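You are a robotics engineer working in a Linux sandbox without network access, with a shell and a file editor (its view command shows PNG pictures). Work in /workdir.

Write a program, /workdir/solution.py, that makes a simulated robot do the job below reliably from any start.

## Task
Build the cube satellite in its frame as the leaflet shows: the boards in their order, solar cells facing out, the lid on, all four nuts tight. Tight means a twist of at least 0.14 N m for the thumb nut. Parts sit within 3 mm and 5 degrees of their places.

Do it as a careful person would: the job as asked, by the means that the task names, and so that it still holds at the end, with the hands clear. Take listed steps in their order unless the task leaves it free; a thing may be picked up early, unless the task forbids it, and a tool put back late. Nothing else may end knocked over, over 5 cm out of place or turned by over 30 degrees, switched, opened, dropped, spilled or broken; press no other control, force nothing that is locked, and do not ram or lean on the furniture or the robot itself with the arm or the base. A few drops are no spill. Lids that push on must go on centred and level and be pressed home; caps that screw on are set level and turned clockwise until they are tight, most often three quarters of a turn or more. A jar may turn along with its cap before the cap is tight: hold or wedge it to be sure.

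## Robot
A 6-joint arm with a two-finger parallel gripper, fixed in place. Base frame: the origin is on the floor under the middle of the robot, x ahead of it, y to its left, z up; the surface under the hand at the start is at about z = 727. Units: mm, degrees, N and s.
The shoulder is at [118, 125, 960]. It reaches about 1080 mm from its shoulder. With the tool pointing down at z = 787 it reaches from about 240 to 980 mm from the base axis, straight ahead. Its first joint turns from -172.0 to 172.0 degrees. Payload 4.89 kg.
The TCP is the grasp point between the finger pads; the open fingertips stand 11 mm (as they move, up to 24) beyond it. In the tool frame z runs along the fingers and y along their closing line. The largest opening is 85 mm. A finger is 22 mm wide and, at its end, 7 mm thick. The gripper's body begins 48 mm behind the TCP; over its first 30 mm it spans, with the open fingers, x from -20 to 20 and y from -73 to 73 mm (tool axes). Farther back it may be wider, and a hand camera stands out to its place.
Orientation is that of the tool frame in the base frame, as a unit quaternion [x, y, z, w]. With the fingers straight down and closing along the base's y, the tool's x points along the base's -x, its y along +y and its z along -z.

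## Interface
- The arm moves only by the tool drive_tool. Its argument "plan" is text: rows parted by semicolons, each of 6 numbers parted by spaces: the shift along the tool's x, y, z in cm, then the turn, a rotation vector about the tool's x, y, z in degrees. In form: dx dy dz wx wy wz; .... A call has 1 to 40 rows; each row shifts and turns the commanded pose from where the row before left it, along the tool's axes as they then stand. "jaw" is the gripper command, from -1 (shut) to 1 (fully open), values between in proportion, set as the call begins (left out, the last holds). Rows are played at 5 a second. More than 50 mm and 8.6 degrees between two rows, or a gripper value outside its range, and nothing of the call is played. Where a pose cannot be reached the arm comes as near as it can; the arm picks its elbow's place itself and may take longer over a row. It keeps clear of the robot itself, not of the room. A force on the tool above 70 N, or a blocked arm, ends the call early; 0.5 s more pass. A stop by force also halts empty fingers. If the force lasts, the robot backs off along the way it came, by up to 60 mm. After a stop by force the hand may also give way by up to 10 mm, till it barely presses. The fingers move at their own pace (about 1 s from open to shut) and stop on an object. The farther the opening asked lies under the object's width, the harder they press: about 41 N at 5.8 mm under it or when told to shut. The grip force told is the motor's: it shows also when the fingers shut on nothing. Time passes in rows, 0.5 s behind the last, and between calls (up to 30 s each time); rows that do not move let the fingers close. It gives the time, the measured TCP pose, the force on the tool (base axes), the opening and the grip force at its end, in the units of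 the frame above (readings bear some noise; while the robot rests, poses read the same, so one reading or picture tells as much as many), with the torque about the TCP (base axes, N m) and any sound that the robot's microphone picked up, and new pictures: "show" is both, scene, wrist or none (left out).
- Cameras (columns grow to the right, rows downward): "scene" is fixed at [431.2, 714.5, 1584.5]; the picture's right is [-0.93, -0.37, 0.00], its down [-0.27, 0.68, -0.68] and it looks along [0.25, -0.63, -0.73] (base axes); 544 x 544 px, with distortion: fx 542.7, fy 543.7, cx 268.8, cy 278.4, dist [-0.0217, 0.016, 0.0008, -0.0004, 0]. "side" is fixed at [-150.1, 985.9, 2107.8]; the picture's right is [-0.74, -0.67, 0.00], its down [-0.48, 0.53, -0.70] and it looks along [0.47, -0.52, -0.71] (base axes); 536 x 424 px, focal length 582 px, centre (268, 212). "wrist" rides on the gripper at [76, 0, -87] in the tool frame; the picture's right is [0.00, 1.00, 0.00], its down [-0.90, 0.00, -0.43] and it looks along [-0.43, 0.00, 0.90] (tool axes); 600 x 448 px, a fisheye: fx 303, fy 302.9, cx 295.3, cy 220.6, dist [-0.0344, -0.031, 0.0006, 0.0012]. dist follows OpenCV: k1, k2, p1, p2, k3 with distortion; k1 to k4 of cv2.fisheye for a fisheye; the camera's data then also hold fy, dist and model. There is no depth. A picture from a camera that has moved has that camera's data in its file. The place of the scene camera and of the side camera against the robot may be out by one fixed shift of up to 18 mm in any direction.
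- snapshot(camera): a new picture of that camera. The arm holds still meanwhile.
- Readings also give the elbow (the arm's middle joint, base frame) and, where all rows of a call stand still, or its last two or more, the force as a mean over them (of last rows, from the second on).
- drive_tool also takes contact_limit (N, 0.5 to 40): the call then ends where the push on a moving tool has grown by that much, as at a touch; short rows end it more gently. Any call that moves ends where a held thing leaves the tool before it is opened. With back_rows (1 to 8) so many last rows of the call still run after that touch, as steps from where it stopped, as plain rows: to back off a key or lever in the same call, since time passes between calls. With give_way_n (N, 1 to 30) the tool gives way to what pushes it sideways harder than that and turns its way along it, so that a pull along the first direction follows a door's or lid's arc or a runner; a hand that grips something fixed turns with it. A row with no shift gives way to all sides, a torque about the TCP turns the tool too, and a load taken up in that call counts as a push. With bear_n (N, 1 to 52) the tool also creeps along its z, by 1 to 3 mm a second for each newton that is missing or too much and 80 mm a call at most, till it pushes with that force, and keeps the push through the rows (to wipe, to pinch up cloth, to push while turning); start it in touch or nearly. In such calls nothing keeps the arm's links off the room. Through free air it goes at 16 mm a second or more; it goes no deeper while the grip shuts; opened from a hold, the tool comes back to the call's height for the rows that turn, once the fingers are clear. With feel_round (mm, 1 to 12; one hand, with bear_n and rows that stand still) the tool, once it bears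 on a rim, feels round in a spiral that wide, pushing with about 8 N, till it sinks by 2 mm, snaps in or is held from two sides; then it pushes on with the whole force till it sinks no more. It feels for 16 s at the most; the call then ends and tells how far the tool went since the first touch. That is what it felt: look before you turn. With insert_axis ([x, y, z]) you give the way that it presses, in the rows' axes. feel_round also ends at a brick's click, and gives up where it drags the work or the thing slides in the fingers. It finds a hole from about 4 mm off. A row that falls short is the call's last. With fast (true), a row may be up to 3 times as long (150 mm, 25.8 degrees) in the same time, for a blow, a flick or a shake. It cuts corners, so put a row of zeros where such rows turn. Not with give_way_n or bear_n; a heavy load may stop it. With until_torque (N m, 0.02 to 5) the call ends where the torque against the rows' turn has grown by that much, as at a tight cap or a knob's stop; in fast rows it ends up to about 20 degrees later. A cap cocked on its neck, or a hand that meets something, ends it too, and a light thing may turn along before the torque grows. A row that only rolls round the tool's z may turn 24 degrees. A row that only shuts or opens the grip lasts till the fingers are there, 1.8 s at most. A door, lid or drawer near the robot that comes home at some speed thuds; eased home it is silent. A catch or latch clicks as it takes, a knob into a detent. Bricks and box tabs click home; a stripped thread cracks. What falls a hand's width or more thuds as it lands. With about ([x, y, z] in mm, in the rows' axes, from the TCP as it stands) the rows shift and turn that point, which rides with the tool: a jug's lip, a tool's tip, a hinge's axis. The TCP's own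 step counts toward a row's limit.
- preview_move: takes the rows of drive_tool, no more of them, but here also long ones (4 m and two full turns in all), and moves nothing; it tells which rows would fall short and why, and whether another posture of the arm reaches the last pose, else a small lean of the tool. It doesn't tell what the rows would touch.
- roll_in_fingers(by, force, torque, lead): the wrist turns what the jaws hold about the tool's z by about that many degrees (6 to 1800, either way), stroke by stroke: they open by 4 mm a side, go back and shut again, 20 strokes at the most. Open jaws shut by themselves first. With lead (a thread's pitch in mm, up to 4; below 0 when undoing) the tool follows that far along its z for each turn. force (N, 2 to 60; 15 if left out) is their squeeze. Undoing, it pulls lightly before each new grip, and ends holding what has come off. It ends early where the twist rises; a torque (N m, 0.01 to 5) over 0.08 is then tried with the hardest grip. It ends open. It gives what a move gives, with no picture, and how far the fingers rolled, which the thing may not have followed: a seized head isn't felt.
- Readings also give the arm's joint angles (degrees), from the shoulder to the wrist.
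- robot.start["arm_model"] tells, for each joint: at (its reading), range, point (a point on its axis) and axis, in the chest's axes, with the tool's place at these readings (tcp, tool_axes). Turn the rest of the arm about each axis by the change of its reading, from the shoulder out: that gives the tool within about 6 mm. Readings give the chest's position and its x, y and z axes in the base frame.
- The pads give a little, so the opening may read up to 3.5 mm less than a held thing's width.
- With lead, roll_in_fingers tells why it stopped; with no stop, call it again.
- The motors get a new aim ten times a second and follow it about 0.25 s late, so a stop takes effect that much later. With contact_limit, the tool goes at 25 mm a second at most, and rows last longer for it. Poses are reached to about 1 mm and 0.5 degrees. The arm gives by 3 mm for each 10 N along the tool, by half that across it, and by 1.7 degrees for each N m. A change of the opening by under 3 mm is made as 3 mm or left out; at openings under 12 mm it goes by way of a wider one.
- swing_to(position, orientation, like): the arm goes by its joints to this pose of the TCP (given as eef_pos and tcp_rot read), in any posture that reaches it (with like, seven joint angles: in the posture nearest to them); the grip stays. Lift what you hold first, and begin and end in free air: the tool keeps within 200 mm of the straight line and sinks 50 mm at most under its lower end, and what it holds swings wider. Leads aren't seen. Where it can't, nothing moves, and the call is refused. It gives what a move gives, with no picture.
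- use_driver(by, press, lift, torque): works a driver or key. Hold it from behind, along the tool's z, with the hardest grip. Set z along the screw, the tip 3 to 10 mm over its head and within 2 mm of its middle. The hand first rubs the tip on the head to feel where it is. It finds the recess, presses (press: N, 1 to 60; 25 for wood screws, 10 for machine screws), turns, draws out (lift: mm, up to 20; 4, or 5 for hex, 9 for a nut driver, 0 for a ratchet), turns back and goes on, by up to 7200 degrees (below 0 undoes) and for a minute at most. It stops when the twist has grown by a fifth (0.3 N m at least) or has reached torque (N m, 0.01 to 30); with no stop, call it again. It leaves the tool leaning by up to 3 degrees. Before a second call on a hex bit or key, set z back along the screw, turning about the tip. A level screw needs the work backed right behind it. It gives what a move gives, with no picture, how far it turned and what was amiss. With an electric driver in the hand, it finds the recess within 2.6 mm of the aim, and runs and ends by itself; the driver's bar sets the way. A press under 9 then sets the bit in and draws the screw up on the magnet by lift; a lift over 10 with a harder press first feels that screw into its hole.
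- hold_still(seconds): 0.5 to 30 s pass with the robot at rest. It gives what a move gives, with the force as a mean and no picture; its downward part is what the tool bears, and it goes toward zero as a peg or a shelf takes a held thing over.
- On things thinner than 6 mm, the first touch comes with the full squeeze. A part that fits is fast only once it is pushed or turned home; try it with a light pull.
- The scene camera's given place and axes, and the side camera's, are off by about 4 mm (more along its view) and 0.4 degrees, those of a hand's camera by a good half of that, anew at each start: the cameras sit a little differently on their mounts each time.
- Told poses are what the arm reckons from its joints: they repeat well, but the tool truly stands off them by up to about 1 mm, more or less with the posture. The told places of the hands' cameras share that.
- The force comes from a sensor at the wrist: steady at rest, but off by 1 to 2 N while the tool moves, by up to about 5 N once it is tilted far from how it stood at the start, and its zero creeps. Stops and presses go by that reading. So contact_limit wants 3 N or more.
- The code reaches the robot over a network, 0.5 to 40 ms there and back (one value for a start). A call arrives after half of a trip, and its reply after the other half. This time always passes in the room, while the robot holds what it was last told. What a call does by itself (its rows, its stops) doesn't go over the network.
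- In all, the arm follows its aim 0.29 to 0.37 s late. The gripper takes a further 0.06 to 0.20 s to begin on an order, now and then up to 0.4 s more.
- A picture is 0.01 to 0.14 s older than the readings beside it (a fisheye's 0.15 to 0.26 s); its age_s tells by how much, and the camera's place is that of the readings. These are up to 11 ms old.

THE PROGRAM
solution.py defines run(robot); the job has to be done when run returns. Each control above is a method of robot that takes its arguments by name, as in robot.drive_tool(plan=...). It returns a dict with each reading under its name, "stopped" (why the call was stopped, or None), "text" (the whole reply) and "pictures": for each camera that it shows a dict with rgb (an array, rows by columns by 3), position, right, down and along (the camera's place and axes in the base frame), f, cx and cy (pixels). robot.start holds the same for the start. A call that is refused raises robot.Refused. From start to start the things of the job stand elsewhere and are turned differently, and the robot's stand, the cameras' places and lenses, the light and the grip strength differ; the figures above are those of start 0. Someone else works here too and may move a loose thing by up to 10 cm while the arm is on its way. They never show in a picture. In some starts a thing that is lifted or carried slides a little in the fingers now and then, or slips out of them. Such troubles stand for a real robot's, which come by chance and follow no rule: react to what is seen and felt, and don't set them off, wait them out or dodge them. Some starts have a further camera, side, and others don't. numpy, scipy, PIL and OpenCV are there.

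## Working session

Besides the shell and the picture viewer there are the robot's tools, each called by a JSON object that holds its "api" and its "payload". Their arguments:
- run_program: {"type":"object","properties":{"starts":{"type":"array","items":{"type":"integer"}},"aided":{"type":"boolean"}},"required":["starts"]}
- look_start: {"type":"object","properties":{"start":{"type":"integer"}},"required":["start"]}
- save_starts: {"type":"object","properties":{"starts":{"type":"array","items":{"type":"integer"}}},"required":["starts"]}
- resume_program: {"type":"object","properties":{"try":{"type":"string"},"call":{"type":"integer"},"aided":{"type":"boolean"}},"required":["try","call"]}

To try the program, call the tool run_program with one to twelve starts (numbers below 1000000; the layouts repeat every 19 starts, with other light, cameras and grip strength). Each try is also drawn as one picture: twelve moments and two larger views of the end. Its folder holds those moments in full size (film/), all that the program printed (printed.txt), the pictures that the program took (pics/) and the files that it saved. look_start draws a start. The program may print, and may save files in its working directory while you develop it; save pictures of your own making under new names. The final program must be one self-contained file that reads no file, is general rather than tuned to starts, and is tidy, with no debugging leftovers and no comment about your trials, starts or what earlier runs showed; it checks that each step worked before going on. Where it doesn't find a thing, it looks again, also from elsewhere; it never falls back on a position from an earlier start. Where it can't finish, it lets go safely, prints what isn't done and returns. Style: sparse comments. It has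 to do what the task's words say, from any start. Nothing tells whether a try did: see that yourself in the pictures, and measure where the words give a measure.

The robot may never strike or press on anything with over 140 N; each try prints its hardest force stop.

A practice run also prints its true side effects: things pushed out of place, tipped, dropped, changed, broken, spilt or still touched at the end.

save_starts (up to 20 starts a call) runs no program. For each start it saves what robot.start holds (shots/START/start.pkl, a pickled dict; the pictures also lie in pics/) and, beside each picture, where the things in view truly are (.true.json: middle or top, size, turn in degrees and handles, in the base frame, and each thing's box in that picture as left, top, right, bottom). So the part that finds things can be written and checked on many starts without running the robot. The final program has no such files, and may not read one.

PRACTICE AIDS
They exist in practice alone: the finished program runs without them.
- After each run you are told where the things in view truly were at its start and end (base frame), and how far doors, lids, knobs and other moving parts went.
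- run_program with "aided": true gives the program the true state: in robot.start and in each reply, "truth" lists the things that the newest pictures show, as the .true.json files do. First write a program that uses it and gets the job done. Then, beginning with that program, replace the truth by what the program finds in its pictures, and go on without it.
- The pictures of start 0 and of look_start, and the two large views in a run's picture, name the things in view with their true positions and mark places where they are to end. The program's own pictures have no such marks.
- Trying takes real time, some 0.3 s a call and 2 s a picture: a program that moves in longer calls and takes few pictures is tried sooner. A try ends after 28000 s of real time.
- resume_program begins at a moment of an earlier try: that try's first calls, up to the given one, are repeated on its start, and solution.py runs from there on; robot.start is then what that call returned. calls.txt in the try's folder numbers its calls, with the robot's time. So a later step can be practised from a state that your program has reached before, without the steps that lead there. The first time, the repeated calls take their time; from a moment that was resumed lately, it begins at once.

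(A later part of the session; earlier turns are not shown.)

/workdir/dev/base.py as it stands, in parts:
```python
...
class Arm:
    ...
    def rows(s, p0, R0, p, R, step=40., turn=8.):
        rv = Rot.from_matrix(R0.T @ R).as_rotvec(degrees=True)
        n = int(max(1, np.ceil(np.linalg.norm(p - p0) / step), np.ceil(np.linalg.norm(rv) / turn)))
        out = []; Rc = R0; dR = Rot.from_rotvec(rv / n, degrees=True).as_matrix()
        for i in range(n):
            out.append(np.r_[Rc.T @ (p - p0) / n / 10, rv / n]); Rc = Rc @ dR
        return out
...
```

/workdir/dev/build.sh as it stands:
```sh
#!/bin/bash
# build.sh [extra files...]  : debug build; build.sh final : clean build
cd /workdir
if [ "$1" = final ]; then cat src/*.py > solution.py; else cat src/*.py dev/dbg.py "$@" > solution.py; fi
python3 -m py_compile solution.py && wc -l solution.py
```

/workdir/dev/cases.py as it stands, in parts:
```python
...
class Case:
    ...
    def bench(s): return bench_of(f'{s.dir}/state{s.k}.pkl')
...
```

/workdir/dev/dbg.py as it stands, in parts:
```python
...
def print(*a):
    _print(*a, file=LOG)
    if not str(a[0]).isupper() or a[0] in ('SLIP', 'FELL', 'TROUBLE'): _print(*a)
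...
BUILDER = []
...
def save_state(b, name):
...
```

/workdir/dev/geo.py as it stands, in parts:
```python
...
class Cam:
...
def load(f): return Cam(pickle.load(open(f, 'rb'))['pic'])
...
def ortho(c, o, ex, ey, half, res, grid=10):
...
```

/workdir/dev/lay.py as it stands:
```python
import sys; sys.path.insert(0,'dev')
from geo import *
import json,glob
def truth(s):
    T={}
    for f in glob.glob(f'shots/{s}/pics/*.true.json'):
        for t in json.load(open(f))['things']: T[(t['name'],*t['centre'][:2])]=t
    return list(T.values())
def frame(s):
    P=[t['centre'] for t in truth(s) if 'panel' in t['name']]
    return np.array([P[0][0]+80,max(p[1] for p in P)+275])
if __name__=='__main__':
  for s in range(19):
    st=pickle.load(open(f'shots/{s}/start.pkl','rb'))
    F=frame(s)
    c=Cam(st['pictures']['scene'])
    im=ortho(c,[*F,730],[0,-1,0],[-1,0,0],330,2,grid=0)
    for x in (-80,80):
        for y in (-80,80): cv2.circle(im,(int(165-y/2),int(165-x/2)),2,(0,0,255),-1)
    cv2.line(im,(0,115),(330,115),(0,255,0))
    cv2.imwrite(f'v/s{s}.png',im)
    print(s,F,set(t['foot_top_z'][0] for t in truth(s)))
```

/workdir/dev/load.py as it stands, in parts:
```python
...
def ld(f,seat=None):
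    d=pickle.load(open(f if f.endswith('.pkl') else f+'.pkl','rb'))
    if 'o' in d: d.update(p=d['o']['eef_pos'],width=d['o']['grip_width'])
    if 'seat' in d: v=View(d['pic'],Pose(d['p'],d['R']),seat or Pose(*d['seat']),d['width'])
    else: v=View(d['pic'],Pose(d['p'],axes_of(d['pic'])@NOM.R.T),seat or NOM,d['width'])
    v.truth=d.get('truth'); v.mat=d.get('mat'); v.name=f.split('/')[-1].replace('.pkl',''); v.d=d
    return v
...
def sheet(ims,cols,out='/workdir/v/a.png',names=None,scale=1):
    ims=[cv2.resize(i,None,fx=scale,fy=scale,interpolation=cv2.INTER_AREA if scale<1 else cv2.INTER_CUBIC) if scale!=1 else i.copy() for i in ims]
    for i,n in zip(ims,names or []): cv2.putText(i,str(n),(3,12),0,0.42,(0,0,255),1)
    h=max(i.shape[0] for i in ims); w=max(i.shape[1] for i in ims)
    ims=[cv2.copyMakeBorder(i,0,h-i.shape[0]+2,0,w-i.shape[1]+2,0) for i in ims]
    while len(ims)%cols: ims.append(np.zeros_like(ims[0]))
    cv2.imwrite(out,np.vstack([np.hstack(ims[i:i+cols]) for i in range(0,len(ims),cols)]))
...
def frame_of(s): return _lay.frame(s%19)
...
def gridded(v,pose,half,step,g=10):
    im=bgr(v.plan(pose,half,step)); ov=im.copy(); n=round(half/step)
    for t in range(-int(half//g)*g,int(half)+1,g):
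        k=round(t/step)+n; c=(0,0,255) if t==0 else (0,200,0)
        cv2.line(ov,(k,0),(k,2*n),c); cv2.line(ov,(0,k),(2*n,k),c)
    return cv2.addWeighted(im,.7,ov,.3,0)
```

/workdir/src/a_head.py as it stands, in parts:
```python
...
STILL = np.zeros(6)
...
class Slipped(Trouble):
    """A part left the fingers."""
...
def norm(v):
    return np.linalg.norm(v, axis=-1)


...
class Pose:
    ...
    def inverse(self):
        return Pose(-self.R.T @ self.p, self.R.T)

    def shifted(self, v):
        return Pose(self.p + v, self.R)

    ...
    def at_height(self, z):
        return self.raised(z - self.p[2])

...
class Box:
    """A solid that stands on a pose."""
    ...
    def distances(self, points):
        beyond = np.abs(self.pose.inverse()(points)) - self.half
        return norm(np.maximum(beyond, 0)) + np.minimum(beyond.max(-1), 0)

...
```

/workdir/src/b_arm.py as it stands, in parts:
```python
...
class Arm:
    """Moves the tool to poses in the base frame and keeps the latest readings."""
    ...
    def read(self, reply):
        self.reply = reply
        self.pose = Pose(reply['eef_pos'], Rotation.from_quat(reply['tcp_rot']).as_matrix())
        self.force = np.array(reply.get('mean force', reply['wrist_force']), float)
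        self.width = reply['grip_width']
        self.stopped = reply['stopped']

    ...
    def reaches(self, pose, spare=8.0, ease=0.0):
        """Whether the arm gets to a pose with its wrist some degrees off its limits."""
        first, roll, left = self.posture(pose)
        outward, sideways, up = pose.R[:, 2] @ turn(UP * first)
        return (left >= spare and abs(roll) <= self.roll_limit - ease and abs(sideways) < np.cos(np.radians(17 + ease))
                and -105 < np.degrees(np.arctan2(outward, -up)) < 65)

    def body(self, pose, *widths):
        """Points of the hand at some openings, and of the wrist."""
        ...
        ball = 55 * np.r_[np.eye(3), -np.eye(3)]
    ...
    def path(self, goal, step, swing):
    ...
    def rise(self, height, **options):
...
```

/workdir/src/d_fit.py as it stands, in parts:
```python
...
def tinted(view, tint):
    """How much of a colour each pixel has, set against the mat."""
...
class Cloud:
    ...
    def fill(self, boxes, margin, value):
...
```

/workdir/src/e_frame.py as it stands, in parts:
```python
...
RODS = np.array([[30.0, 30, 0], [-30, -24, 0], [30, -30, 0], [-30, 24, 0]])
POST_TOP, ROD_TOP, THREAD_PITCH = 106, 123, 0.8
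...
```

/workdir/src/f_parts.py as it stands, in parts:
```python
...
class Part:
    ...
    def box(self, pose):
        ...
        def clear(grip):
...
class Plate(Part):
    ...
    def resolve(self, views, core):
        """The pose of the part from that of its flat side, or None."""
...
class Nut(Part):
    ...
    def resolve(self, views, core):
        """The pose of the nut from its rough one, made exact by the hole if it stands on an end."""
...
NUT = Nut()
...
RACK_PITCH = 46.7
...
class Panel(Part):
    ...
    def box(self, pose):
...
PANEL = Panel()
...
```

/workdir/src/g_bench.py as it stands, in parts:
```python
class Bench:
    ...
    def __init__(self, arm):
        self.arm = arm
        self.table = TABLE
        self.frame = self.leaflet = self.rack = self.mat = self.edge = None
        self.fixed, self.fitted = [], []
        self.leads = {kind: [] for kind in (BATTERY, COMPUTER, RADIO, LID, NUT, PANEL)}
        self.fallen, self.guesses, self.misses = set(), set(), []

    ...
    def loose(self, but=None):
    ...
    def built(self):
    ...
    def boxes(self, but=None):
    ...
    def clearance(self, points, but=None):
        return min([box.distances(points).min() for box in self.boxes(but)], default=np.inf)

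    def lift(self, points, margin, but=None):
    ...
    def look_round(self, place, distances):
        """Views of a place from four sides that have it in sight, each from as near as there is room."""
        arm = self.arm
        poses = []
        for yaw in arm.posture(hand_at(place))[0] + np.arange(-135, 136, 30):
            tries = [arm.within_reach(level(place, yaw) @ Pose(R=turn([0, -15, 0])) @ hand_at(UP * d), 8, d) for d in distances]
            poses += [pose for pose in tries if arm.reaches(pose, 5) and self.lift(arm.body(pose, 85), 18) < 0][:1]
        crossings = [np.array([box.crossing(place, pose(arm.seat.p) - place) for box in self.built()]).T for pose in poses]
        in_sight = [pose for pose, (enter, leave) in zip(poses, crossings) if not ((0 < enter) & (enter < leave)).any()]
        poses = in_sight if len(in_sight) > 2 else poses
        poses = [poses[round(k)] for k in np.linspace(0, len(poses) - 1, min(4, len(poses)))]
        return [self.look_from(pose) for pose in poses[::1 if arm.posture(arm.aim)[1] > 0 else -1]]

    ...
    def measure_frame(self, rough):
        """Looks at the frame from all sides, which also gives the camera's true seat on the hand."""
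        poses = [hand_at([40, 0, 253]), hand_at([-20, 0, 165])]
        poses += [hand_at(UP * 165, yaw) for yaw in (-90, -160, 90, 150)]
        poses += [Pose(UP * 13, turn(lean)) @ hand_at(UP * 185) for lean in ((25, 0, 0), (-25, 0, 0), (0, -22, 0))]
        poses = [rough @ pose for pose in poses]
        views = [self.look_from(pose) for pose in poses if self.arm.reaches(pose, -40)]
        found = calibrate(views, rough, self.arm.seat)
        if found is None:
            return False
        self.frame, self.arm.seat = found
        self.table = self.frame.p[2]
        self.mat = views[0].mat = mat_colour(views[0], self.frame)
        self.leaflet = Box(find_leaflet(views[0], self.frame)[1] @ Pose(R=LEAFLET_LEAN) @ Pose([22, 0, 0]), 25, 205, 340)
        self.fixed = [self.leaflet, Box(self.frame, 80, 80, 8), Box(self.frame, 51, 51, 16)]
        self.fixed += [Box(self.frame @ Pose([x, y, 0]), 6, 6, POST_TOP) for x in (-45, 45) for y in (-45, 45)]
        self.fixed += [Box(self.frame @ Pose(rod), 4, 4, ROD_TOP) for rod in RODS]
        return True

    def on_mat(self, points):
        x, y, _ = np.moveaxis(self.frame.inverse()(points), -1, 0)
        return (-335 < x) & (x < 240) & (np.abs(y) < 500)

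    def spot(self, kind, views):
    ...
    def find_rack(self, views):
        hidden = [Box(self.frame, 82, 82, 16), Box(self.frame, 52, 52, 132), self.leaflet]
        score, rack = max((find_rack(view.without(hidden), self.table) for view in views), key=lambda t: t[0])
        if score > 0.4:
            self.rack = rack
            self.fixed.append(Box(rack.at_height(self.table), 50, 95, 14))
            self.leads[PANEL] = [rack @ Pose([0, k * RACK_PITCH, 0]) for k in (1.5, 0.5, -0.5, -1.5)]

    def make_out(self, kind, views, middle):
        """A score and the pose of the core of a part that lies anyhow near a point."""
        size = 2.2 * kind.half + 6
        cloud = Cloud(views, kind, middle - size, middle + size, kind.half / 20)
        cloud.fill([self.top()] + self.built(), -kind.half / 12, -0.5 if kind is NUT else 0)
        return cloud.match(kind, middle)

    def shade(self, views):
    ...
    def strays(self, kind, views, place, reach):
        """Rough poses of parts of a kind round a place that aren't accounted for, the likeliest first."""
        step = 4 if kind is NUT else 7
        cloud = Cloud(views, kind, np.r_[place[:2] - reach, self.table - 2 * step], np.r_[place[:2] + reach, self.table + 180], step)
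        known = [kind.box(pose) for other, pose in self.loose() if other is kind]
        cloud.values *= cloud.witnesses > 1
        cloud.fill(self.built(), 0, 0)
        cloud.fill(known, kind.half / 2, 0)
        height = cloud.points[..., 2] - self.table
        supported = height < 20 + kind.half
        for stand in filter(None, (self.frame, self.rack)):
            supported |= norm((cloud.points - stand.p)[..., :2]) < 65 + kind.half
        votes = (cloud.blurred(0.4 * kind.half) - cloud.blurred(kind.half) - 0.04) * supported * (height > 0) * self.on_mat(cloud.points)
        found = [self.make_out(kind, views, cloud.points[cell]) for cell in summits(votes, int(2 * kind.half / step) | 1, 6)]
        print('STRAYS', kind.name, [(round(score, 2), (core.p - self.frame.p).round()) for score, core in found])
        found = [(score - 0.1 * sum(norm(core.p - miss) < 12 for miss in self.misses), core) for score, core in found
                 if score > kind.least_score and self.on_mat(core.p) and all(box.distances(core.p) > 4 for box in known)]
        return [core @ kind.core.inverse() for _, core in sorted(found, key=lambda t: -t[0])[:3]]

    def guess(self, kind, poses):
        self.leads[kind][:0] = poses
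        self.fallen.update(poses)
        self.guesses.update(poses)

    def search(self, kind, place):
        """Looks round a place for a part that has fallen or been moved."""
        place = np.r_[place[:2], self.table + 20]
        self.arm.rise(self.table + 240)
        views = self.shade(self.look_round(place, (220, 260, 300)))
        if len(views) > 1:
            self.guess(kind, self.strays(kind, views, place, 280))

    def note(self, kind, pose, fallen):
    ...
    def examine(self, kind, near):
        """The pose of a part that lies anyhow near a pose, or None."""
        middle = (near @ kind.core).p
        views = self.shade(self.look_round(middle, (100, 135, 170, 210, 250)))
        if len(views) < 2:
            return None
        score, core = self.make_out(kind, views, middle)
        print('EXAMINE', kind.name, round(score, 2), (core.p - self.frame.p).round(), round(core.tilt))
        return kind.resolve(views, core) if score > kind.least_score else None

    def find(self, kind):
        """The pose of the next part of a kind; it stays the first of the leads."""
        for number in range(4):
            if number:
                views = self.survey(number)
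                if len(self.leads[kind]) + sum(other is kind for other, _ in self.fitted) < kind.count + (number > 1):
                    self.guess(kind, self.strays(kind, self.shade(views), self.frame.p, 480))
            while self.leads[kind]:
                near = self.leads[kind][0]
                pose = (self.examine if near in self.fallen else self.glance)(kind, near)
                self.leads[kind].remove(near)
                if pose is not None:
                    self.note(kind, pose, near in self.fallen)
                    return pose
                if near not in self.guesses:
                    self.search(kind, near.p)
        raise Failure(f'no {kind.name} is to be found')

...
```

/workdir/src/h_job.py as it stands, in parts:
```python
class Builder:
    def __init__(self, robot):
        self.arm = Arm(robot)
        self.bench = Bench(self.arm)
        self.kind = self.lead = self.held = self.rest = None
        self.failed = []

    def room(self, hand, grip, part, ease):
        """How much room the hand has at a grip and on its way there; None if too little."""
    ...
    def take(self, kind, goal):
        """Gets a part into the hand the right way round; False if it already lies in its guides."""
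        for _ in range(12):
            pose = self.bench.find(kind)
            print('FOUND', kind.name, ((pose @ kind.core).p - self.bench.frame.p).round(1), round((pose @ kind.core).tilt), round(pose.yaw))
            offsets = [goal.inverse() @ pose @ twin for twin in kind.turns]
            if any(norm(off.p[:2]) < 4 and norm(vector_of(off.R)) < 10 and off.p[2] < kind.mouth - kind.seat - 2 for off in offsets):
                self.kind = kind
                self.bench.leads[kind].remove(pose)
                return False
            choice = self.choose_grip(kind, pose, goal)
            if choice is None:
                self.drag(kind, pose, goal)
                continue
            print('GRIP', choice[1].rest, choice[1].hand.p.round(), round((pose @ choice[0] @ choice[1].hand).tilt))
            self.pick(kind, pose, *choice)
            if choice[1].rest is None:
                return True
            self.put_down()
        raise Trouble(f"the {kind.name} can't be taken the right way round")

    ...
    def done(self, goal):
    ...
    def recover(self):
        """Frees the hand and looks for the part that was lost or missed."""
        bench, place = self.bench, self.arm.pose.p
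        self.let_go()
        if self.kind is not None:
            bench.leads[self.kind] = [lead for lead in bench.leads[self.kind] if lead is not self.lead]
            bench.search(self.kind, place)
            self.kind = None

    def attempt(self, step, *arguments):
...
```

View /workdir/v/a.png

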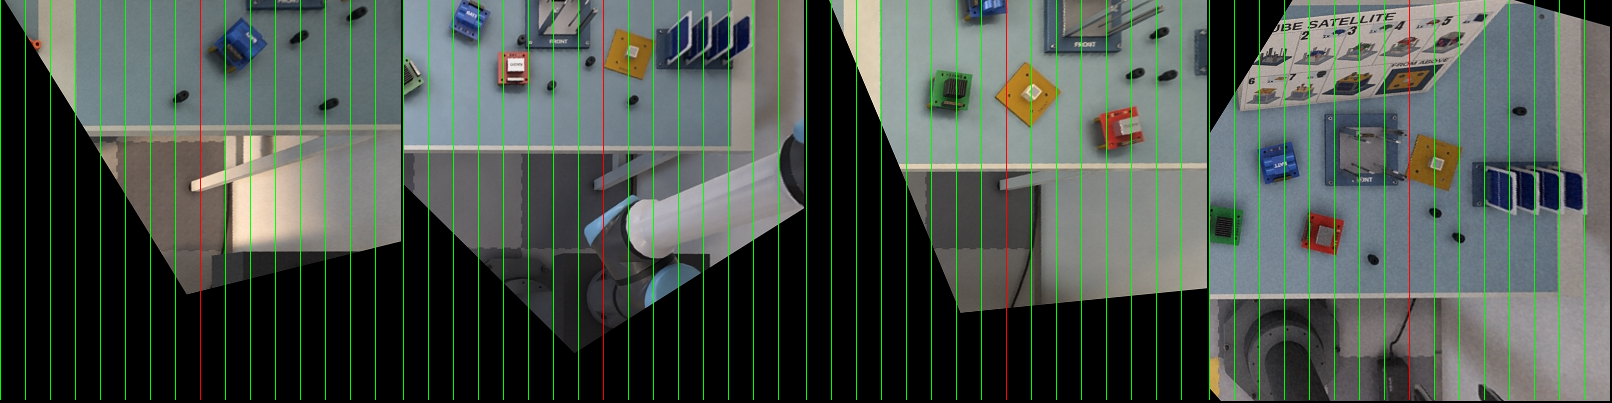

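```bash
cd /workdir && cat > dev/w2.py <<'E'
import sys; sys.path.insert(0,'dev')
from load import *
import geo
ims=[]
for s in (0,3,9):
    st=pickle.load(open(f'shots/{s}/start.pkl','rb')); F=frame_of(s)
    c=geo.Cam(st['pictures']['scene'])
    im=geo.ortho(c,[F[0],F[1]-632,800],[-1,0,0],[0,0,-1],600,3,grid=0)
    for k in range(0,401,100//3*1): pass
    for t in range(-600,601,100):
        k=round(200+t/3); col=(0,0,255) if t==0 else (0,200,0)
        cv2.line(im,(k,0),(k,400),col); cv2.line(im,(0,k),(400,k),col)
    ims.append(im)
for n in ('035_examine_round','036_examine_round','037_examine_round'):
    v=ld('runs/029_start9/'+n); F=v.d['frame'][0]
    c=geo.Cam(v.picture)
    im=geo.ortho(c,[F[0],F[1]-632,800],[-1,0,0],[0,0,-1],600,3,grid=0)
    for t in range(-600,601,100):
        k=round(200+t/3); col=(0,0,255) if t==0 else (0,200,0)
        cv2.line(im,(k,0),(k,400),col); cv2.line(im,(0,k),(400,k),col)
    ims.append(im)
v=ld('runs/029_start9/031_search_round'); ims.append(gridded(v,Pose(*v.d['frame']).shifted([0,-250,0]),400,2,50))
v=ld('runs/029_start9/033_search_round'); ims.append(gridded(v,Pose(*v.d['frame']).shifted([0,-250,0]),400,2,50))
sheet(ims,4)
E
python3 dev/w2.py; grep -n -A45 'no longer' runs/029_start2/log.txt | grep -v PIC | cut -c1-170 | grep -v look_round | head -40
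```

```text
549:Trouble: the thumb nut is no longer where it was.
550-749.2 recover>let_go>grip>drive p [ 570.  -135.1  811.2] a [  0.2  -0.1 -30. ] F [0.3 0.1 0.6] M [-0.02, 0.03, 0.0] w 45.5 g 0.0 
551-750.6 recover>let_go>drive p [ 569.7 -134.8  856.1] a [  0.2  -0.1 -30. ] F [ 0.1  0.1 -0.4] M [0.0, 0.02, 0.0] w 45.5 g 0.0 
552-751.9 recover>search>rise>drive p [ 569.6 -134.9  967.3] a [  0.2  -0.1 -30. ] F [ 0.2 -0.2 -0.1] M [0.05, 0.05, -0.01] w 45.5 g 0.1 
565-STRAYS thumb nut [(np.float64(0.68), array([-249., -170.,   11.])), (np.float64(0.37), array([-51., -31.,  24.])), (np.float64(0.3), array([ 25.,  20., 133.])), (np.f
578-EXAMINE thumb nut 0.71 [-249. -168.    8.] 90
579-FOUND thumb nut [-249.2 -167.5    8.2] 90 0
580-GRIP 90 [-20.   0.  15.] 174
581-801.0 screw_nut>take>pick>travel>drive p [ 572.7 -201.4  832.4] a [  0.1   6.1 -89.6] F [ 0.3 -0.7  0. ] M [0.13, 0.05, -0.02] w 36.3 g 0.1 
582-801.9 screw_nut>take>pick>travel>drive p [ 573.  -201.6  799.9] a [ -0.    6.2 -89.7] F [ 0.  -0.2  0.1] M [0.04, -0.01, 0.0] w 36.3 g 0.0 
583-802.9 screw_nut>take>pick>settle>drive p [ 572.8 -201.5  800. ] a [ -0.1   6.1 -89.7] F [-0.1 -0.4  0.4] M [0.08, -0.02, 0.0] w 36.3 g 0.0 
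584-805.9 screw_nut>take>pick>lower>drive p [ 567.6 -201.   754.3] a [ -0.1   6.1 -89.7] F [ 0.2 -0.1  0.5] M [0.04, 0.04, 0.0] w 36.3 g 0.1 
585-807.4 screw_nut>take>pick>grip>drive p [ 567.6 -201.   754.4] a [ -0.1   6.1 -89.7] F [ 0.2 -0.2  0.5] M [0.03, 0.01, 0.0] w 18.5 g 23.2 
586-808.5 screw_nut>take>put_down>carry>travel>rise>drive p [ 567.7 -200.8  788.6] a [ -0.1   6.1 -89.7] F [-0.1 -0.1 -0.4] M [0.02, -0.01, -0.03] w 18.5 g 23.0 
587-809.3 screw_nut>take>put_down>carry>travel>drive p [ 565.7 -214.1  787.3] a [  0.2   0.  -89.7] F [-0.1  0.   0.3] M [0.01, 0.0, 0.0] w 18.5 g 22.8 
588-810.2 screw_nut>take>put_down>carry>travel>drive p [ 565.  -213.6  785.5] a [  0.1   0.1 -89.7] F [0.  0.  0.2] M [0.01, 0.0, 0.01] w 18.5 g 23.0 
589-812.7 screw_nut>take>put_down>lower>drive p [ 564.7 -214.   754.1] a [  0.1   0.1 -90.2] F [ 0.1 -0.1  0.5] M [0.03, 0.02, 0.01] w 18.5 g 23.2 stopped in row 9: the f
590-814.0 screw_nut>take>put_down>release>grip>drive p [ 564.7 -214.   754.1] a [  0.1   0.1 -90.2] F [-0.  -0.3  0.7] M [0.06, 0.01, 0.01] w 34.3 g 0.0 
591-815.6 screw_nut>take>put_down>drive p [ 564.8 -214.3  799.2] a [  0.1   0.1 -90.2] F [-0.2 -0.1 -0.1] M [0.03, -0.02, 0.0] w 34.3 g 0.0 
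```

View /workdir/v/a.png

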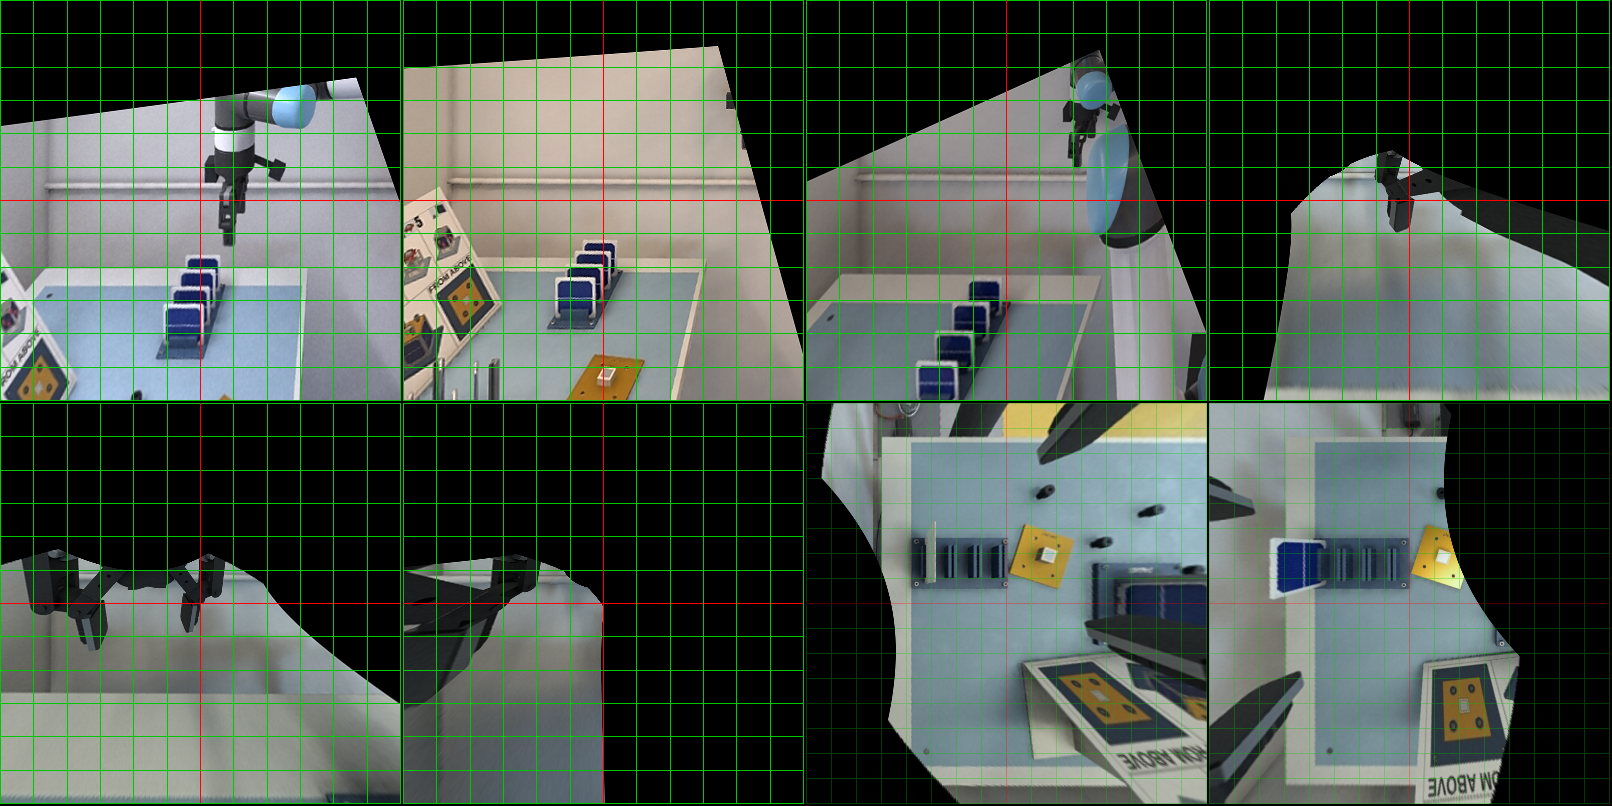

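```bash
cd /workdir && grep -B2 -h 'left the tool' runs/02[3-9]*/log.txt | cut -c1-190 | sed 's/M \[.*\] w/w/' | head -90
```

```text
153.5 fit>take>pick>lower>drive p [754.4 469.2 776. ] a [ 0.1  0.1 55.9] F [-0.6  0.2 -0.1] w 56.2 g 0.0 
154.9 fit>take>pick>grip>drive p [754.1 469.6 775.1] a [-0.1 -0.1 55.9] F [-0.2  0.1  0.2] w 38.0 g 40.6 
156.3 fit>enter>carry>travel>rise>drive p [754.6 469.9 824.1] a [-0.1 -0.1 55.9] F [-0.4  0.1  0.1] w 3.4 g 1.0 stopped in row 2: the held thing left the tool; the co
--
135.5 fit>take>pick>grip>drive p [601.3 146.  775.7] a [-0.  -0.3 78.6] F [-0.2  0.1  0.6] w 38.1 g 22.7 
136.6 fit>enter>carry>travel>rise>drive p [601.  145.8 824.6] a [-0.  -0.2 78.6] F [ 0.   0.4 -0.8] w 38.1 g 22.7 
138.8 fit>enter>carry>travel>drive p [723.1  45.3 905.2] a [ 0.2  0.2 33.5] F [0.  0.4 0.5] w 0.0 g 16.5 stopped in row 8: the held thing left the tool; the commanded po
--
111.7 fit>take>pick>grip>drive p [695.9 410.1 774. ] a [ 0.2 -0.2 89.7] F [0.4 0.7 0.4] w 64.8 g 32.8 
113.1 fit>enter>carry>travel>rise>drive p [695.9 410.3 824.9] a [ 0.2 -0.2 89.7] F [-0.3  0.7 -0.4] w 61.2 g 1.2 
113.6 fit>enter>carry>travel>drive p [697.1 408.1 824.8] a [ 0.2 -0.2 89.2] F [-0.6  1.3 -0.3] w 37.5 g 1.1 stopped in row 1: the held thing left the tool; the comman
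--
200.4 take>pick>grip>drive p [623.2 232.7 777.2] a [-0.1 -0.1  2.6] F [0.1 0.9 0.2] w 40.0 g 29.9 
201.8 take>put_down>carry>travel>rise>drive p [622.8 232.6 831.2] a [ 0.  -0.1  2.6] F [-0.3  0.6 -0.3] w 40.0 g 30.0 
203.5 take>put_down>carry>travel>drive p [515.1 239.4 830.9] a [  0.  -0. -30.] F [ 0.1  0.7 -0.4] w 0.0 g 13.5 stopped in row 5: the held thing left the tool; the comm
--
266.4 fit>take>pick>grip>drive p [ 784.9 -351.2  819.6] a [-0.1  0.  -0.2] F [ 0.  -0.8  0.6] w 2.8 g 19.4 
267.6 fit>enter>carry>travel>rise>drive p [ 784.9 -351.2  846.5] a [ 0.1 -0.  -0.3] F [ 0.1 -0.8  0.2] w 2.8 g 19.6 
269.1 fit>enter>carry>travel>drive p [ 803.5 -264.4  881.1] a [ 0.  -0.  -0.3] F [-0.3  0.4  0.8] w 0.0 g 19.6 stopped in row 5: the held thing left the tool; the com
--
83.5 fit>take>pick>lower>drive p [895.6 144.1 774. ] a [-0.1 -0.1 96.9] F [ 0.2  0.4 -0.1] w 85.3 g 0.1 
85.5 fit>take>pick>grip>drive p [895.6 144.1 774.2] a [-0.2 -0.2 96.9] F [0.  0.2 0.1] w 64.8 g 34.1 
86.9 fit>enter>carry>travel>rise>drive p [895.6 144.3 824.4] a [-0.2 -0.3 96.9] F [-0.9  0.5 -0.4] w 47.2 g 0.7 stopped in row 3: the held thing left the tool; the comm
--
413.9 fit>take>pick>lower>drive p [610.1 -39.3 755.6] a [  0.1   0.1 -33.4] F [-0.6  0.3  0.2] w 43.3 g 0.1 
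415.3 fit>take>pick>grip>drive p [610.1 -39.3 755.7] a [  0.1   0.1 -33.4] F [-0.6  0.2  0.5] w 24.7 g 40.6 
416.5 fit>enter>carry>travel>rise>drive p [609.9 -39.5 787.6] a [  0.1   0.1 -33.4] F [-0.5  0.1 -0.2] w 0.0 g 14.7 stopped in row 2: the held thing left the tool; the
--
543.3 screw_nut>take>pick>lower>drive p [692.4 182.4 760.4] a [ 0.1 -0.1  0.2] F [ 0.5 -0.4  0.5] w 36.1 g 0.0 
544.5 screw_nut>take>pick>grip>drive p [692.5 182.4 760.5] a [ 0.1 -0.1  0.2] F [ 0.3 -0.   0.5] w 18.5 g 22.1 
545.7 screw_nut>enter>carry>travel>rise>drive p [692.2 182.4 792.9] a [ 0.1 -0.1  0.2] F [ 0.6 -0.1 -0.1] w 0.0 g 19.3 stopped in row 2: the held thing left the tool; the
--
438.2 fit>take>pick>grip>drive p [663.4 -56.5 757.3] a [ 0.2 -0.1 82.7] F [0.  0.6 0.2] w 24.9 g 32.9 
439.4 fit>enter>carry>travel>rise>drive p [663.4 -56.3 789.5] a [ 0.2 -0.1 82.7] F [ 0.4  0.6 -0.3] w 21.3 g 0.9 
439.9 fit>enter>carry>travel>drive p [665.2 -55.1 791.5] a [ 0.2 -0.1 81.7] F [ 0.5  0.7 -0.5] w 0.0 g 20.6 stopped in row 1: the held thing left the tool; the commanded 
--
677.5 screw_nut>take>pick>grip>drive p [ 729.4 -255.7  762.4] a [ -0.2  -0.2 -29.5] F [ 0.1  0.5 -0.3] w 18.9 g 35.0 
678.5 screw_nut>enter>carry>travel>rise>drive p [ 728.7 -255.4  794.3] a [ -0.1  -0.1 -29.5] F [ 0.3  0.5 -1.4] w 18.9 g 34.8 
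680.7 screw_nut>enter>carry>travel>drive p [ 852.8 -147.7  905.1] a [-0.1  0.1 -7.9] F [-0.2 -0.1 -1.5] w 0.0 g 28.3 stopped in row 9: the held thing left the tool; the 
--
361.7 fit>take>pick>grip>drive p [ 685.7 -295.8  810.7] a [0.5 0.2 0.5] F [0.4 2.4 0.1] w 3.2 g 25.1 
362.9 fit>enter>carry>travel>rise>drive p [ 685.2 -296.7  837.1] a [0.2 0.2 0.5] F [-0.3 -0.3 -0.5] w 3.2 g 24.6 
364.4 fit>enter>carry>travel>drive p [ 693.2 -206.4  866.8] a [-0.2 -0.2 19.7] F [-0.2  0.5  0.5] w 0.0 g 23.9 stopped in row 5: the held thing left the tool; the comm
```

```bash
cd /workdir && python3 - <<'E'
import re
def sub(f,a,b,n=1):
    s=open(f).read(); assert s.count(a)>=1,(f,a); assert n!=1 or s.count(a)==1,(f,a,s.count(a)); open(f,'w').write(s.replace(a,b))
g='src/g_bench.py'; h='src/h_job.py'
sub(g,"        self.fixed, self.fitted = [], []\n","        self.fixed, self.walls, self.fitted = [], [], []\n")
sub(g,"for box in self.boxes(but)], default=np.inf)","for box in self.boxes(but) + self.walls], default=np.inf)")
sub(g,"""            poses += [pose for pose in tries if arm.reaches(pose, 5) and self.lift(arm.body(pose, 85), 18) < 0][:1]
""","""            bodies = [(pose, arm.body(pose, 85)) for pose in tries if arm.reaches(pose, 5)]
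            poses += [pose for pose, body in bodies if self.lift(body, 18) < 0 < self.clearance(body)][:1]
""")
sub(g,"""        self.fixed += [Box(self.frame @ Pose(rod), 4, 4, ROD_TOP) for rod in RODS]
""","""        self.fixed += [Box(self.frame @ Pose(rod), 4, 4, ROD_TOP) for rod in RODS]
        # The table stands in a corner of the room.
        self.walls = [Box(self.frame @ Pose(middle), 1000, 1000, 2000) for middle in ([0, -1585, -500], [1410, 0, -500])]
""")
sub(g,"""    def on_mat(self, points):
        x, y, _ = np.moveaxis(self.frame.inverse()(points), -1, 0)
        return (-335 < x) & (x < 240) & (np.abs(y) < 500)
""","""    def on_mat(self, points, margin=60):
        x, y, _ = np.moveaxis(self.frame.inverse()(points), -1, 0)
        return (np.abs(x) < 318 + margin / 3) & (np.abs(y) < 436 + margin)

    def against_mat(self, view):
        \"\"\"A copy of a view without the table's rim and the walls, which are as pale as a panel's back.\"\"\"
        rays, view = view.rays(), copy.copy(view)
        ends = view.camera.p + rays * (view.camera.p[2] - self.table) / np.maximum(-rays[..., 2:], 1e-3)
        mat = cv2.resize(self.on_mat(ends, 0).astype(np.float32), view.clear.shape[::-1])
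        view.clear = view.clear * np.maximum(mat, tinted(view, violet))
        return view
""")
sub(g,"""            self.rack = rack
            self.fixed.append(Box(rack.at_height(self.table), 50, 95, 14))
            self.leads[PANEL] = [rack @ Pose([0, k * RACK_PITCH, 0]) for k in (1.5, 0.5, -0.5, -1.5)]
""","""            self.rack = rack
            self.fixed.append(Box(rack.at_height(self.table), 50, 95, 14))
            self.leads[PANEL] = self.slots()

    def slots(self):
        return [self.rack @ Pose([0, k * RACK_PITCH, 0]) for k in (1.5, 0.5, -0.5, -1.5) if self.rack]

    def is_known(self, kind, core, things):
        return any(other is kind and kind.box(pose).distances(core.p) < 5 for other, pose in things)
""")
sub(g,"""        step = 4 if kind is NUT else 7
""","""        step = 4 if kind is NUT else 7
        views = [self.against_mat(view) for view in views] if kind is PANEL else views
""")
sub(g,"""        known = [kind.box(pose) for other, pose in self.loose() if other is kind]
        cloud.values *= cloud.witnesses > 1
        cloud.fill(self.built(), 0, 0)
        cloud.fill(known, kind.half / 2, 0)
""","""        cloud.values *= cloud.witnesses > 1
        cloud.fill(self.built(), 0, 0)
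        cloud.fill([kind.box(pose) for other, pose in self.loose() if other is kind], kind.half / 2, 0)
""")
sub(g,"int(2 * kind.half / step) | 1, 6)]","int(2 * kind.half / step) | 1, 8)]")
sub(g,"[(round(score, 2), (core.p - self.frame.p).round()) for score, core in found]","[(round(float(score), 2), *(core.p - self.frame.p).round().astype(int).tolist()) for score, core in found]")
sub(g,"and all(box.distances(core.p) > 4 for box in known)]","and not self.is_known(kind, core, self.fitted + self.loose())]")
sub(g,"""    def guess(self, kind, poses):
        self.leads[kind][:0] = poses
        self.fallen.update(poses)
        self.guesses.update(poses)

    def search(self, kind, place):
        \"\"\"Looks round a place for a part that has fallen or been moved.\"\"\"
        place = np.r_[place[:2], self.table + 20]
        self.arm.rise(self.table + 240)
        views = self.shade(self.look_round(place, (220, 260, 300)))
        if len(views) > 1:
            self.guess(kind, self.strays(kind, views, place, 280))
""","""    def guess(self, kind, poses, fallen=True):
        self.leads[kind][:0] = poses
        self.guesses.update(poses)
        if fallen:
            self.fallen.update(poses)

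    def search(self, kind, place, hints):
        \"\"\"Looks round a place for a part that has fallen or been moved; hints are poses that it may have.\"\"\"
        place = np.r_[place[:2], self.table + 20]
        self.arm.rise(self.table + 240)
        views = self.shade(self.look_round(place, (220, 260, 300)))
        poses = self.strays(kind, views, place, 280) if len(views) > 1 else []
        for hint in hints:
            if norm((hint.p - place)[:2]) < 200 and all(norm((hint @ kind.core).p - (pose @ kind.core).p) > 10 for pose in poses):
                poses.append(copy.copy(hint))
        self.guess(kind, poses)
""")
sub(g,"""        return kind.resolve(views, core) if score > kind.least_score else None
""","""        pose = kind.resolve(views, core) if score > kind.least_score else None
        return None if pose is None or self.is_known(kind, pose @ kind.core, self.fitted) else pose
""")
sub(g,"""                    self.guess(kind, self.strays(kind, self.shade(views), self.frame.p, 480))
            while self.leads[kind]:
                near = self.leads[kind][0]
                pose = (self.examine if near in self.fallen else self.glance)(kind, near)
                self.leads[kind].remove(near)
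""","""                    self.guess(kind, self.strays(kind, self.shade(views), self.frame.p, 480))
                    self.guess(kind, self.slots() if kind is PANEL else [], False)
            while self.leads[kind]:
                near = self.leads[kind][0]
                try:
                    pose = (self.examine if near in self.fallen else self.glance)(kind, near)
                finally:
                    self.leads[kind].remove(near)
""")
sub(g,"self.search(kind, near.p)","self.search(kind, near.p, [near])")
sub(h,"self.kind = self.lead = self.held = self.rest = None","self.kind = self.lead = self.goal = self.held = self.rest = None")
sub(h,"""        for _ in range(12):
            pose = self.bench.find(kind)
""","""        self.goal = goal
        for _ in range(12):
            pose = self.bench.find(kind)
""")
sub(h,"bench.search(self.kind, place)","bench.search(self.kind, place, [self.lead, self.goal])")
E
cat > dev/drops.py <<'E'

# practice only: lets parts go on purpose soon after they are lifted, then lets the real recovery run
_drv = Arm.drive
SAB = dict(rows=None)
def _drive(self, rows, width=None, **o):
    if SAB['rows'] is not None and self.holding:
        n = SAB['rows']
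        if n >= len(rows):
            SAB['rows'] -= len(rows)
        else:
            SAB['rows'] = None
            if n: _drv(self, rows[:n], width, **o)
            self.holding = False
            _drv(self, (rows[n:] + [STILL] * 3)[:3], self.width + 14)
            _drv(self, [STILL] * 5, 0, show='both')
            b = BUILDER[0]
            known = [(p @ kd.core).p for kd, p in b.bench.fitted + b.bench.loose() if kd is b.kind]
            T = [t for t in self.reply.get('truth', []) if b.kind.name in t['name'] and all(norm(t['centre'] - p) > 14 for p in known)]
            print('FELL', b.kind.name, [((t['centre'] - b.bench.frame.p).round().tolist(), t['tilt']) for t in T])
            raise Slipped('dropped on purpose')
    return _drv(self, rows, width, **o)
Arm.drive = _drive
def run(robot):
    b = Builder(robot); arm, bench = b.arm, b.bench
    rng = np.random.default_rng(SEED + int(abs(np.sum(robot.start['pictures']['wrist']['rgb'][::7, ::7].astype(int)))))
    b.attempt(bench.find_frame); b.attempt(bench.survey)
    steps = b.steps()
    drops = MODE(rng)
    for k, step in enumerate(steps[:max(drops) + 1]):
        SAB['rows'] = int(rng.integers(*ROWS)) if k in drops else None
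        save_state(b, f'state{k}.pkl'); print('STEP', k, step[0], arm.reply['time'])
        try:
            b.attempt(*step[1:])
        except (Trouble, Failure) as e:
            print('Stopped:', step[0], e); return
    print('All done.')
E
cat > dev/mode.py <<'E'
SEED, ROWS = 0, (1, 11)
MODE = lambda rng: [3, 4, 5, 6]
E
dev/build.sh dev/drops.py dev/mode.py
```

```text
1799 solution.py
```

{"api": "run_program", "payload": {"starts": [4,5,6,8], "aided": true}}

```text
start 4: the program ran to its end; ended at 1427 s after 859 calls; force stops 0; side effects: none; picture: runs/030_start4/film.png
truly, at the start (base frame, mm): battery board middle [838.0, 143.0, 749.0], turned -177.0 degrees; computer board middle [924.0, 312.0, 747.0], turned -19.0 degrees; radio board middle [759.0, 251.0, 746.0], turned -69.0 degrees; solar panel middle [735.0, -255.0, 776.0], turned 180.0 degrees; solar panel middle [735.0, -301.0, 776.0], turned 180.0 degrees; solar panel middle [735.0, -349.0, 776.0], turned 180.0 degrees; solar panel middle [735.0, -395.0, 776.0], turned 180.0 degrees; antenna lid middle [618.0, -99.0, 735.0], turned -150.0 degrees; thumb nut middle [687.0, 365.0, 738.0], turned -95.0 degrees; thumb nut middle [567.0, 59.0, 738.0], turned 138.0 degrees; thumb nut middle [590.0, 269.0, 738.0], turned 69.0 degrees; thumb nut middle [663.0, 93.0, 738.0], turned -6.0 degrees
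truly, at the end (base frame, mm): battery board middle [816.0, 20.0, 765.0], turned -90.0 degrees; computer board middle [816.0, 20.0, 787.0], turned -90.0 degrees; radio board middle [815.0, 20.0, 810.0], turned -90.0 degrees; solar panel middle [862.0, 19.0, 787.0], turned -90.0 degrees; solar panel middle [816.0, 66.0, 787.0], turned 0.0 degrees; solar panel middle [815.0, -27.0, 787.0], turned 0.0 degrees; solar panel middle [769.0, 20.0, 787.0], turned 90.0 degrees; antenna lid middle [566.0, -60.0, 735.0], turned 180.0 degrees; thumb nut middle [687.0, 365.0, 738.0], turned -95.0 degrees; thumb nut middle [567.0, 59.0, 738.0], turned 138.0 degrees; thumb nut middle [590.0, 269.0, 738.0], turned 69.0 degrees; thumb nut middle [663.0, 93.0, 738.0], turned -6.0 degrees; leaflet middle [1018.0, 14.0, 860.0], turned -90.0 degrees
FELL solar panel [([-49.0, -181.0, 1.0], 90)]
Trouble: dropped on purpose.
FELL solar panel [([-85.0, -240.0, 17.0], 112)]
Trouble: dropped on purpose.
FELL solar panel [([-102.0, -247.0, 21.0], 100)]
Trouble: dropped on purpose.
FELL solar panel [([12.0, -209.0, 1.0], 90)]
Trouble: dropped on purpose.
All done.

start 5: the program ran to its end; ended at 789 s after 421 calls; force stops 0; side effects: none; picture: runs/030_start5/film.png
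truly, at the start (base frame, mm): battery board middle [599.0, 84.0, 749.0], turned 44.0 degrees; computer board middle [785.0, 256.0, 747.0], turned 109.0 degrees; radio board middle [775.0, 123.0, 746.0], turned -157.0 degrees; solar panel middle [685.0, -305.0, 776.0], turned 180.0 degrees; solar panel middle [685.0, -351.0, 776.0], turned 180.0 degrees; solar panel middle [685.0, -399.0, 776.0], turned 180.0 degrees; solar panel middle [685.0, -445.0, 776.0], turned 180.0 degrees; antenna lid middle [765.0, -191.0, 735.0], turned 104.0 degrees; thumb nut middle [667.0, -169.0, 738.0], turned -105.0 degrees; thumb nut middle [495.0, 199.0, 738.0], turned 18.0 degrees; thumb nut middle [619.0, -49.0, 738.0], turned -124.0 degrees; thumb nut middle [478.0, -111.0, 738.0], turned -41.0 degrees
truly, at the end (base frame, mm): battery board middle [766.0, -31.0, 765.0], turned -90.0 degrees; computer board middle [765.0, -31.0, 787.0], turned -90.0 degrees; radio board middle [765.0, -30.0, 810.0], turned -90.0 degrees; solar panel middle [446.0, 30.0, 728.0], turned -60.0 degrees; solar panel middle [685.0, -351.0, 776.0], turned 180.0 degrees; solar panel middle [685.0, -399.0, 776.0], turned 180.0 degrees; solar panel middle [685.0, -445.0, 776.0], turned 180.0 degrees; antenna lid middle [765.0, -191.0, 735.0], turned 104.0 degrees; thumb nut middle [667.0, -169.0, 738.0], turned -105.0 degrees; thumb nut middle [495.0, 199.0, 738.0], turned 18.0 degrees; thumb nut middle [619.0, -49.0, 738.0], turned -124.0 degrees; thumb nut middle [478.0, -111.0, 738.0], turned -41.0 degrees
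FELL solar panel [([-115.0, 47.0, 9.0], 95)]
Trouble: dropped on purpose.
Trouble: the solar panel isn't gripped right.
Trouble: the solar panel isn't gripped right.
Trouble: the solar panel isn't gripped right.
Trouble: the solar panel isn't gripped right.
Trouble: the solar panel isn't gripped right.
Trouble: the solar panel isn't gripped right.
Trouble: the solar panel isn't gripped right.
Trouble: the solar panel isn't gripped right.
Trouble: the solar panel isn't gripped right.
Stopped: back panel a step went wrong too often

start 6: the program ran to its end; ended at 1176 s after 810 calls; force stops 2, the hardest at 73 N; side effects: none; picture: runs/030_start6/film.png
truly, at the start (base frame, mm): battery board middle [680.0, -124.0, 749.0], turned -100.0 degrees; computer board middle [921.0, 87.0, 747.0], turned 110.0 degrees; radio board middle [731.0, 139.0, 746.0], turned -101.0 degrees; solar panel middle [835.0, -355.0, 776.0], turned -180.0 degrees; solar panel middle [835.0, -401.0, 776.0], turned -180.0 degrees; solar panel middle [835.0, -449.0, 776.0], turned 180.0 degrees; solar panel middle [835.0, -495.0, 776.0], turned -180.0 degrees; antenna lid middle [849.0, -243.0, 735.0], turned 87.0 degrees; thumb nut middle [836.0, 92.0, 738.0], turned -21.0 degrees; thumb nut middle [785.0, -128.0, 738.0], turned -163.0 degrees; thumb nut middle [785.0, 24.0, 738.0], turned -92.0 degrees; thumb nut middle [900.0, 213.0, 738.0], turned -6.0 degrees
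truly, at the end (base frame, mm): battery board middle [915.0, -81.0, 765.0], turned -90.0 degrees; computer board middle [916.0, -80.0, 787.0], turned -90.0 degrees; radio board middle [915.0, -80.0, 810.0], turned -90.0 degrees; solar panel middle [979.0, -403.0, 728.0], turned 111.0 degrees; solar panel middle [962.0, -80.0, 787.0], turned 90.0 degrees; solar panel middle [858.0, -358.0, 776.0], turned -180.0 degrees; solar panel middle [835.0, -495.0, 776.0], turned -180.0 degrees; antenna lid middle [878.0, -262.0, 735.0], turned 92.0 degrees; thumb nut middle [836.0, 92.0, 738.0], turned -21.0 degrees; thumb nut middle [785.0, -128.0, 738.0], turned -163.0 degrees; thumb nut middle [785.0, 24.0, 738.0], turned -92.0 degrees; thumb nut middle [900.0, 213.0, 738.0], turned -6.0 degrees; leaflet middle [1112.0, -156.0, 860.0], turned -91.0 degrees
FELL solar panel [([31.0, -141.0, 5.0], 92)]
Trouble: dropped on purpose.
FELL solar panel [([64.0, -323.0, 2.0], 90), ([-65.0, -276.0, 50.0], 0)]
Trouble: dropped on purpose.
Trouble: a move was refused (row 13 steps farther than a row can; nothing moved).
Trouble: a move was refused (row 13 steps farther than a row can; nothing moved).
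Trouble: a move was refused (row 13 steps farther than a row can; nothing moved).
Trouble: a move was refused (row 13 steps farther than a row can; nothing moved).
Trouble: a move was refused (row 13 steps farther than a row can; nothing moved).
Trouble: a move was refused (row 13 steps farther than a row can; nothing moved).
Trouble: a move was refused (row 13 steps farther than a row can; nothing moved).
Trouble: a move was refused (row 13 steps farther than a row can; nothing moved).
Trouble: a move was refused (row 14 steps farther than a row can; nothing moved).
Stopped: left panel a step went wrong too often

start 8: the program ran to its end; ended at 918 s after 465 calls; force stops 0; side effects: none; picture: runs/030_start8/film.png
truly, at the start (base frame, mm): battery board middle [676.0, 550.0, 749.0], turned 114.0 degrees; computer board middle [603.0, 387.0, 747.0], turned -95.0 degrees; radio board middle [673.0, 271.0, 746.0], turned -89.0 degrees; solar panel middle [685.0, -155.0, 776.0], turned 180.0 degrees; solar panel middle [685.0, -201.0, 776.0], turned 180.0 degrees; solar panel middle [685.0, -249.0, 776.0], turned 180.0 degrees; solar panel middle [685.0, -295.0, 776.0], turned 180.0 degrees; antenna lid middle [543.0, -45.0, 735.0], turned 83.0 degrees; thumb nut middle [584.0, 160.0, 738.0], turned -39.0 degrees; thumb nut middle [851.0, 311.0, 738.0], turned 91.0 degrees; thumb nut middle [635.0, -34.0, 738.0], turned -152.0 degrees; thumb nut middle [626.0, 169.0, 738.0], turned 154.0 degrees
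truly, at the end (base frame, mm): battery board middle [766.0, 120.0, 765.0], turned -90.0 degrees; computer board middle [765.0, 119.0, 787.0], turned -90.0 degrees; radio board middle [766.0, 120.0, 810.0], turned -90.0 degrees; solar panel middle [450.0, 59.0, 728.0], turned 154.0 degrees; solar panel middle [685.0, -201.0, 776.0], turned 180.0 degrees; solar panel middle [685.0, -249.0, 776.0], turned 180.0 degrees; solar panel middle [685.0, -295.0, 776.0], turned 180.0 degrees; antenna lid middle [515.0, -81.0, 735.0], turned 90.0 degrees; thumb nut middle [584.0, 160.0, 738.0], turned -39.0 degrees; thumb nut middle [851.0, 311.0, 738.0], turned 91.0 degrees; thumb nut middle [555.0, -201.0, 738.0], turned -166.0 degrees; thumb nut middle [626.0, 169.0, 738.0], turned 154.0 degrees
FELL solar panel [([-26.0, -158.0, 1.0], 90)]
Trouble: dropped on purpose.
Trouble: the solar panel isn't gripped right.
Trouble: the solar panel isn't gripped right.
Trouble: the solar panel isn't gripped right.
Trouble: the solar panel isn't gripped right.
Trouble: the solar panel isn't gripped right.
Trouble: the solar panel isn't gripped right.
Trouble: the solar panel isn't gripped right.
Trouble: the solar panel isn't gripped right.
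Trouble: the solar panel isn't gripped right.
Stopped: back panel a step went wrong too often
```

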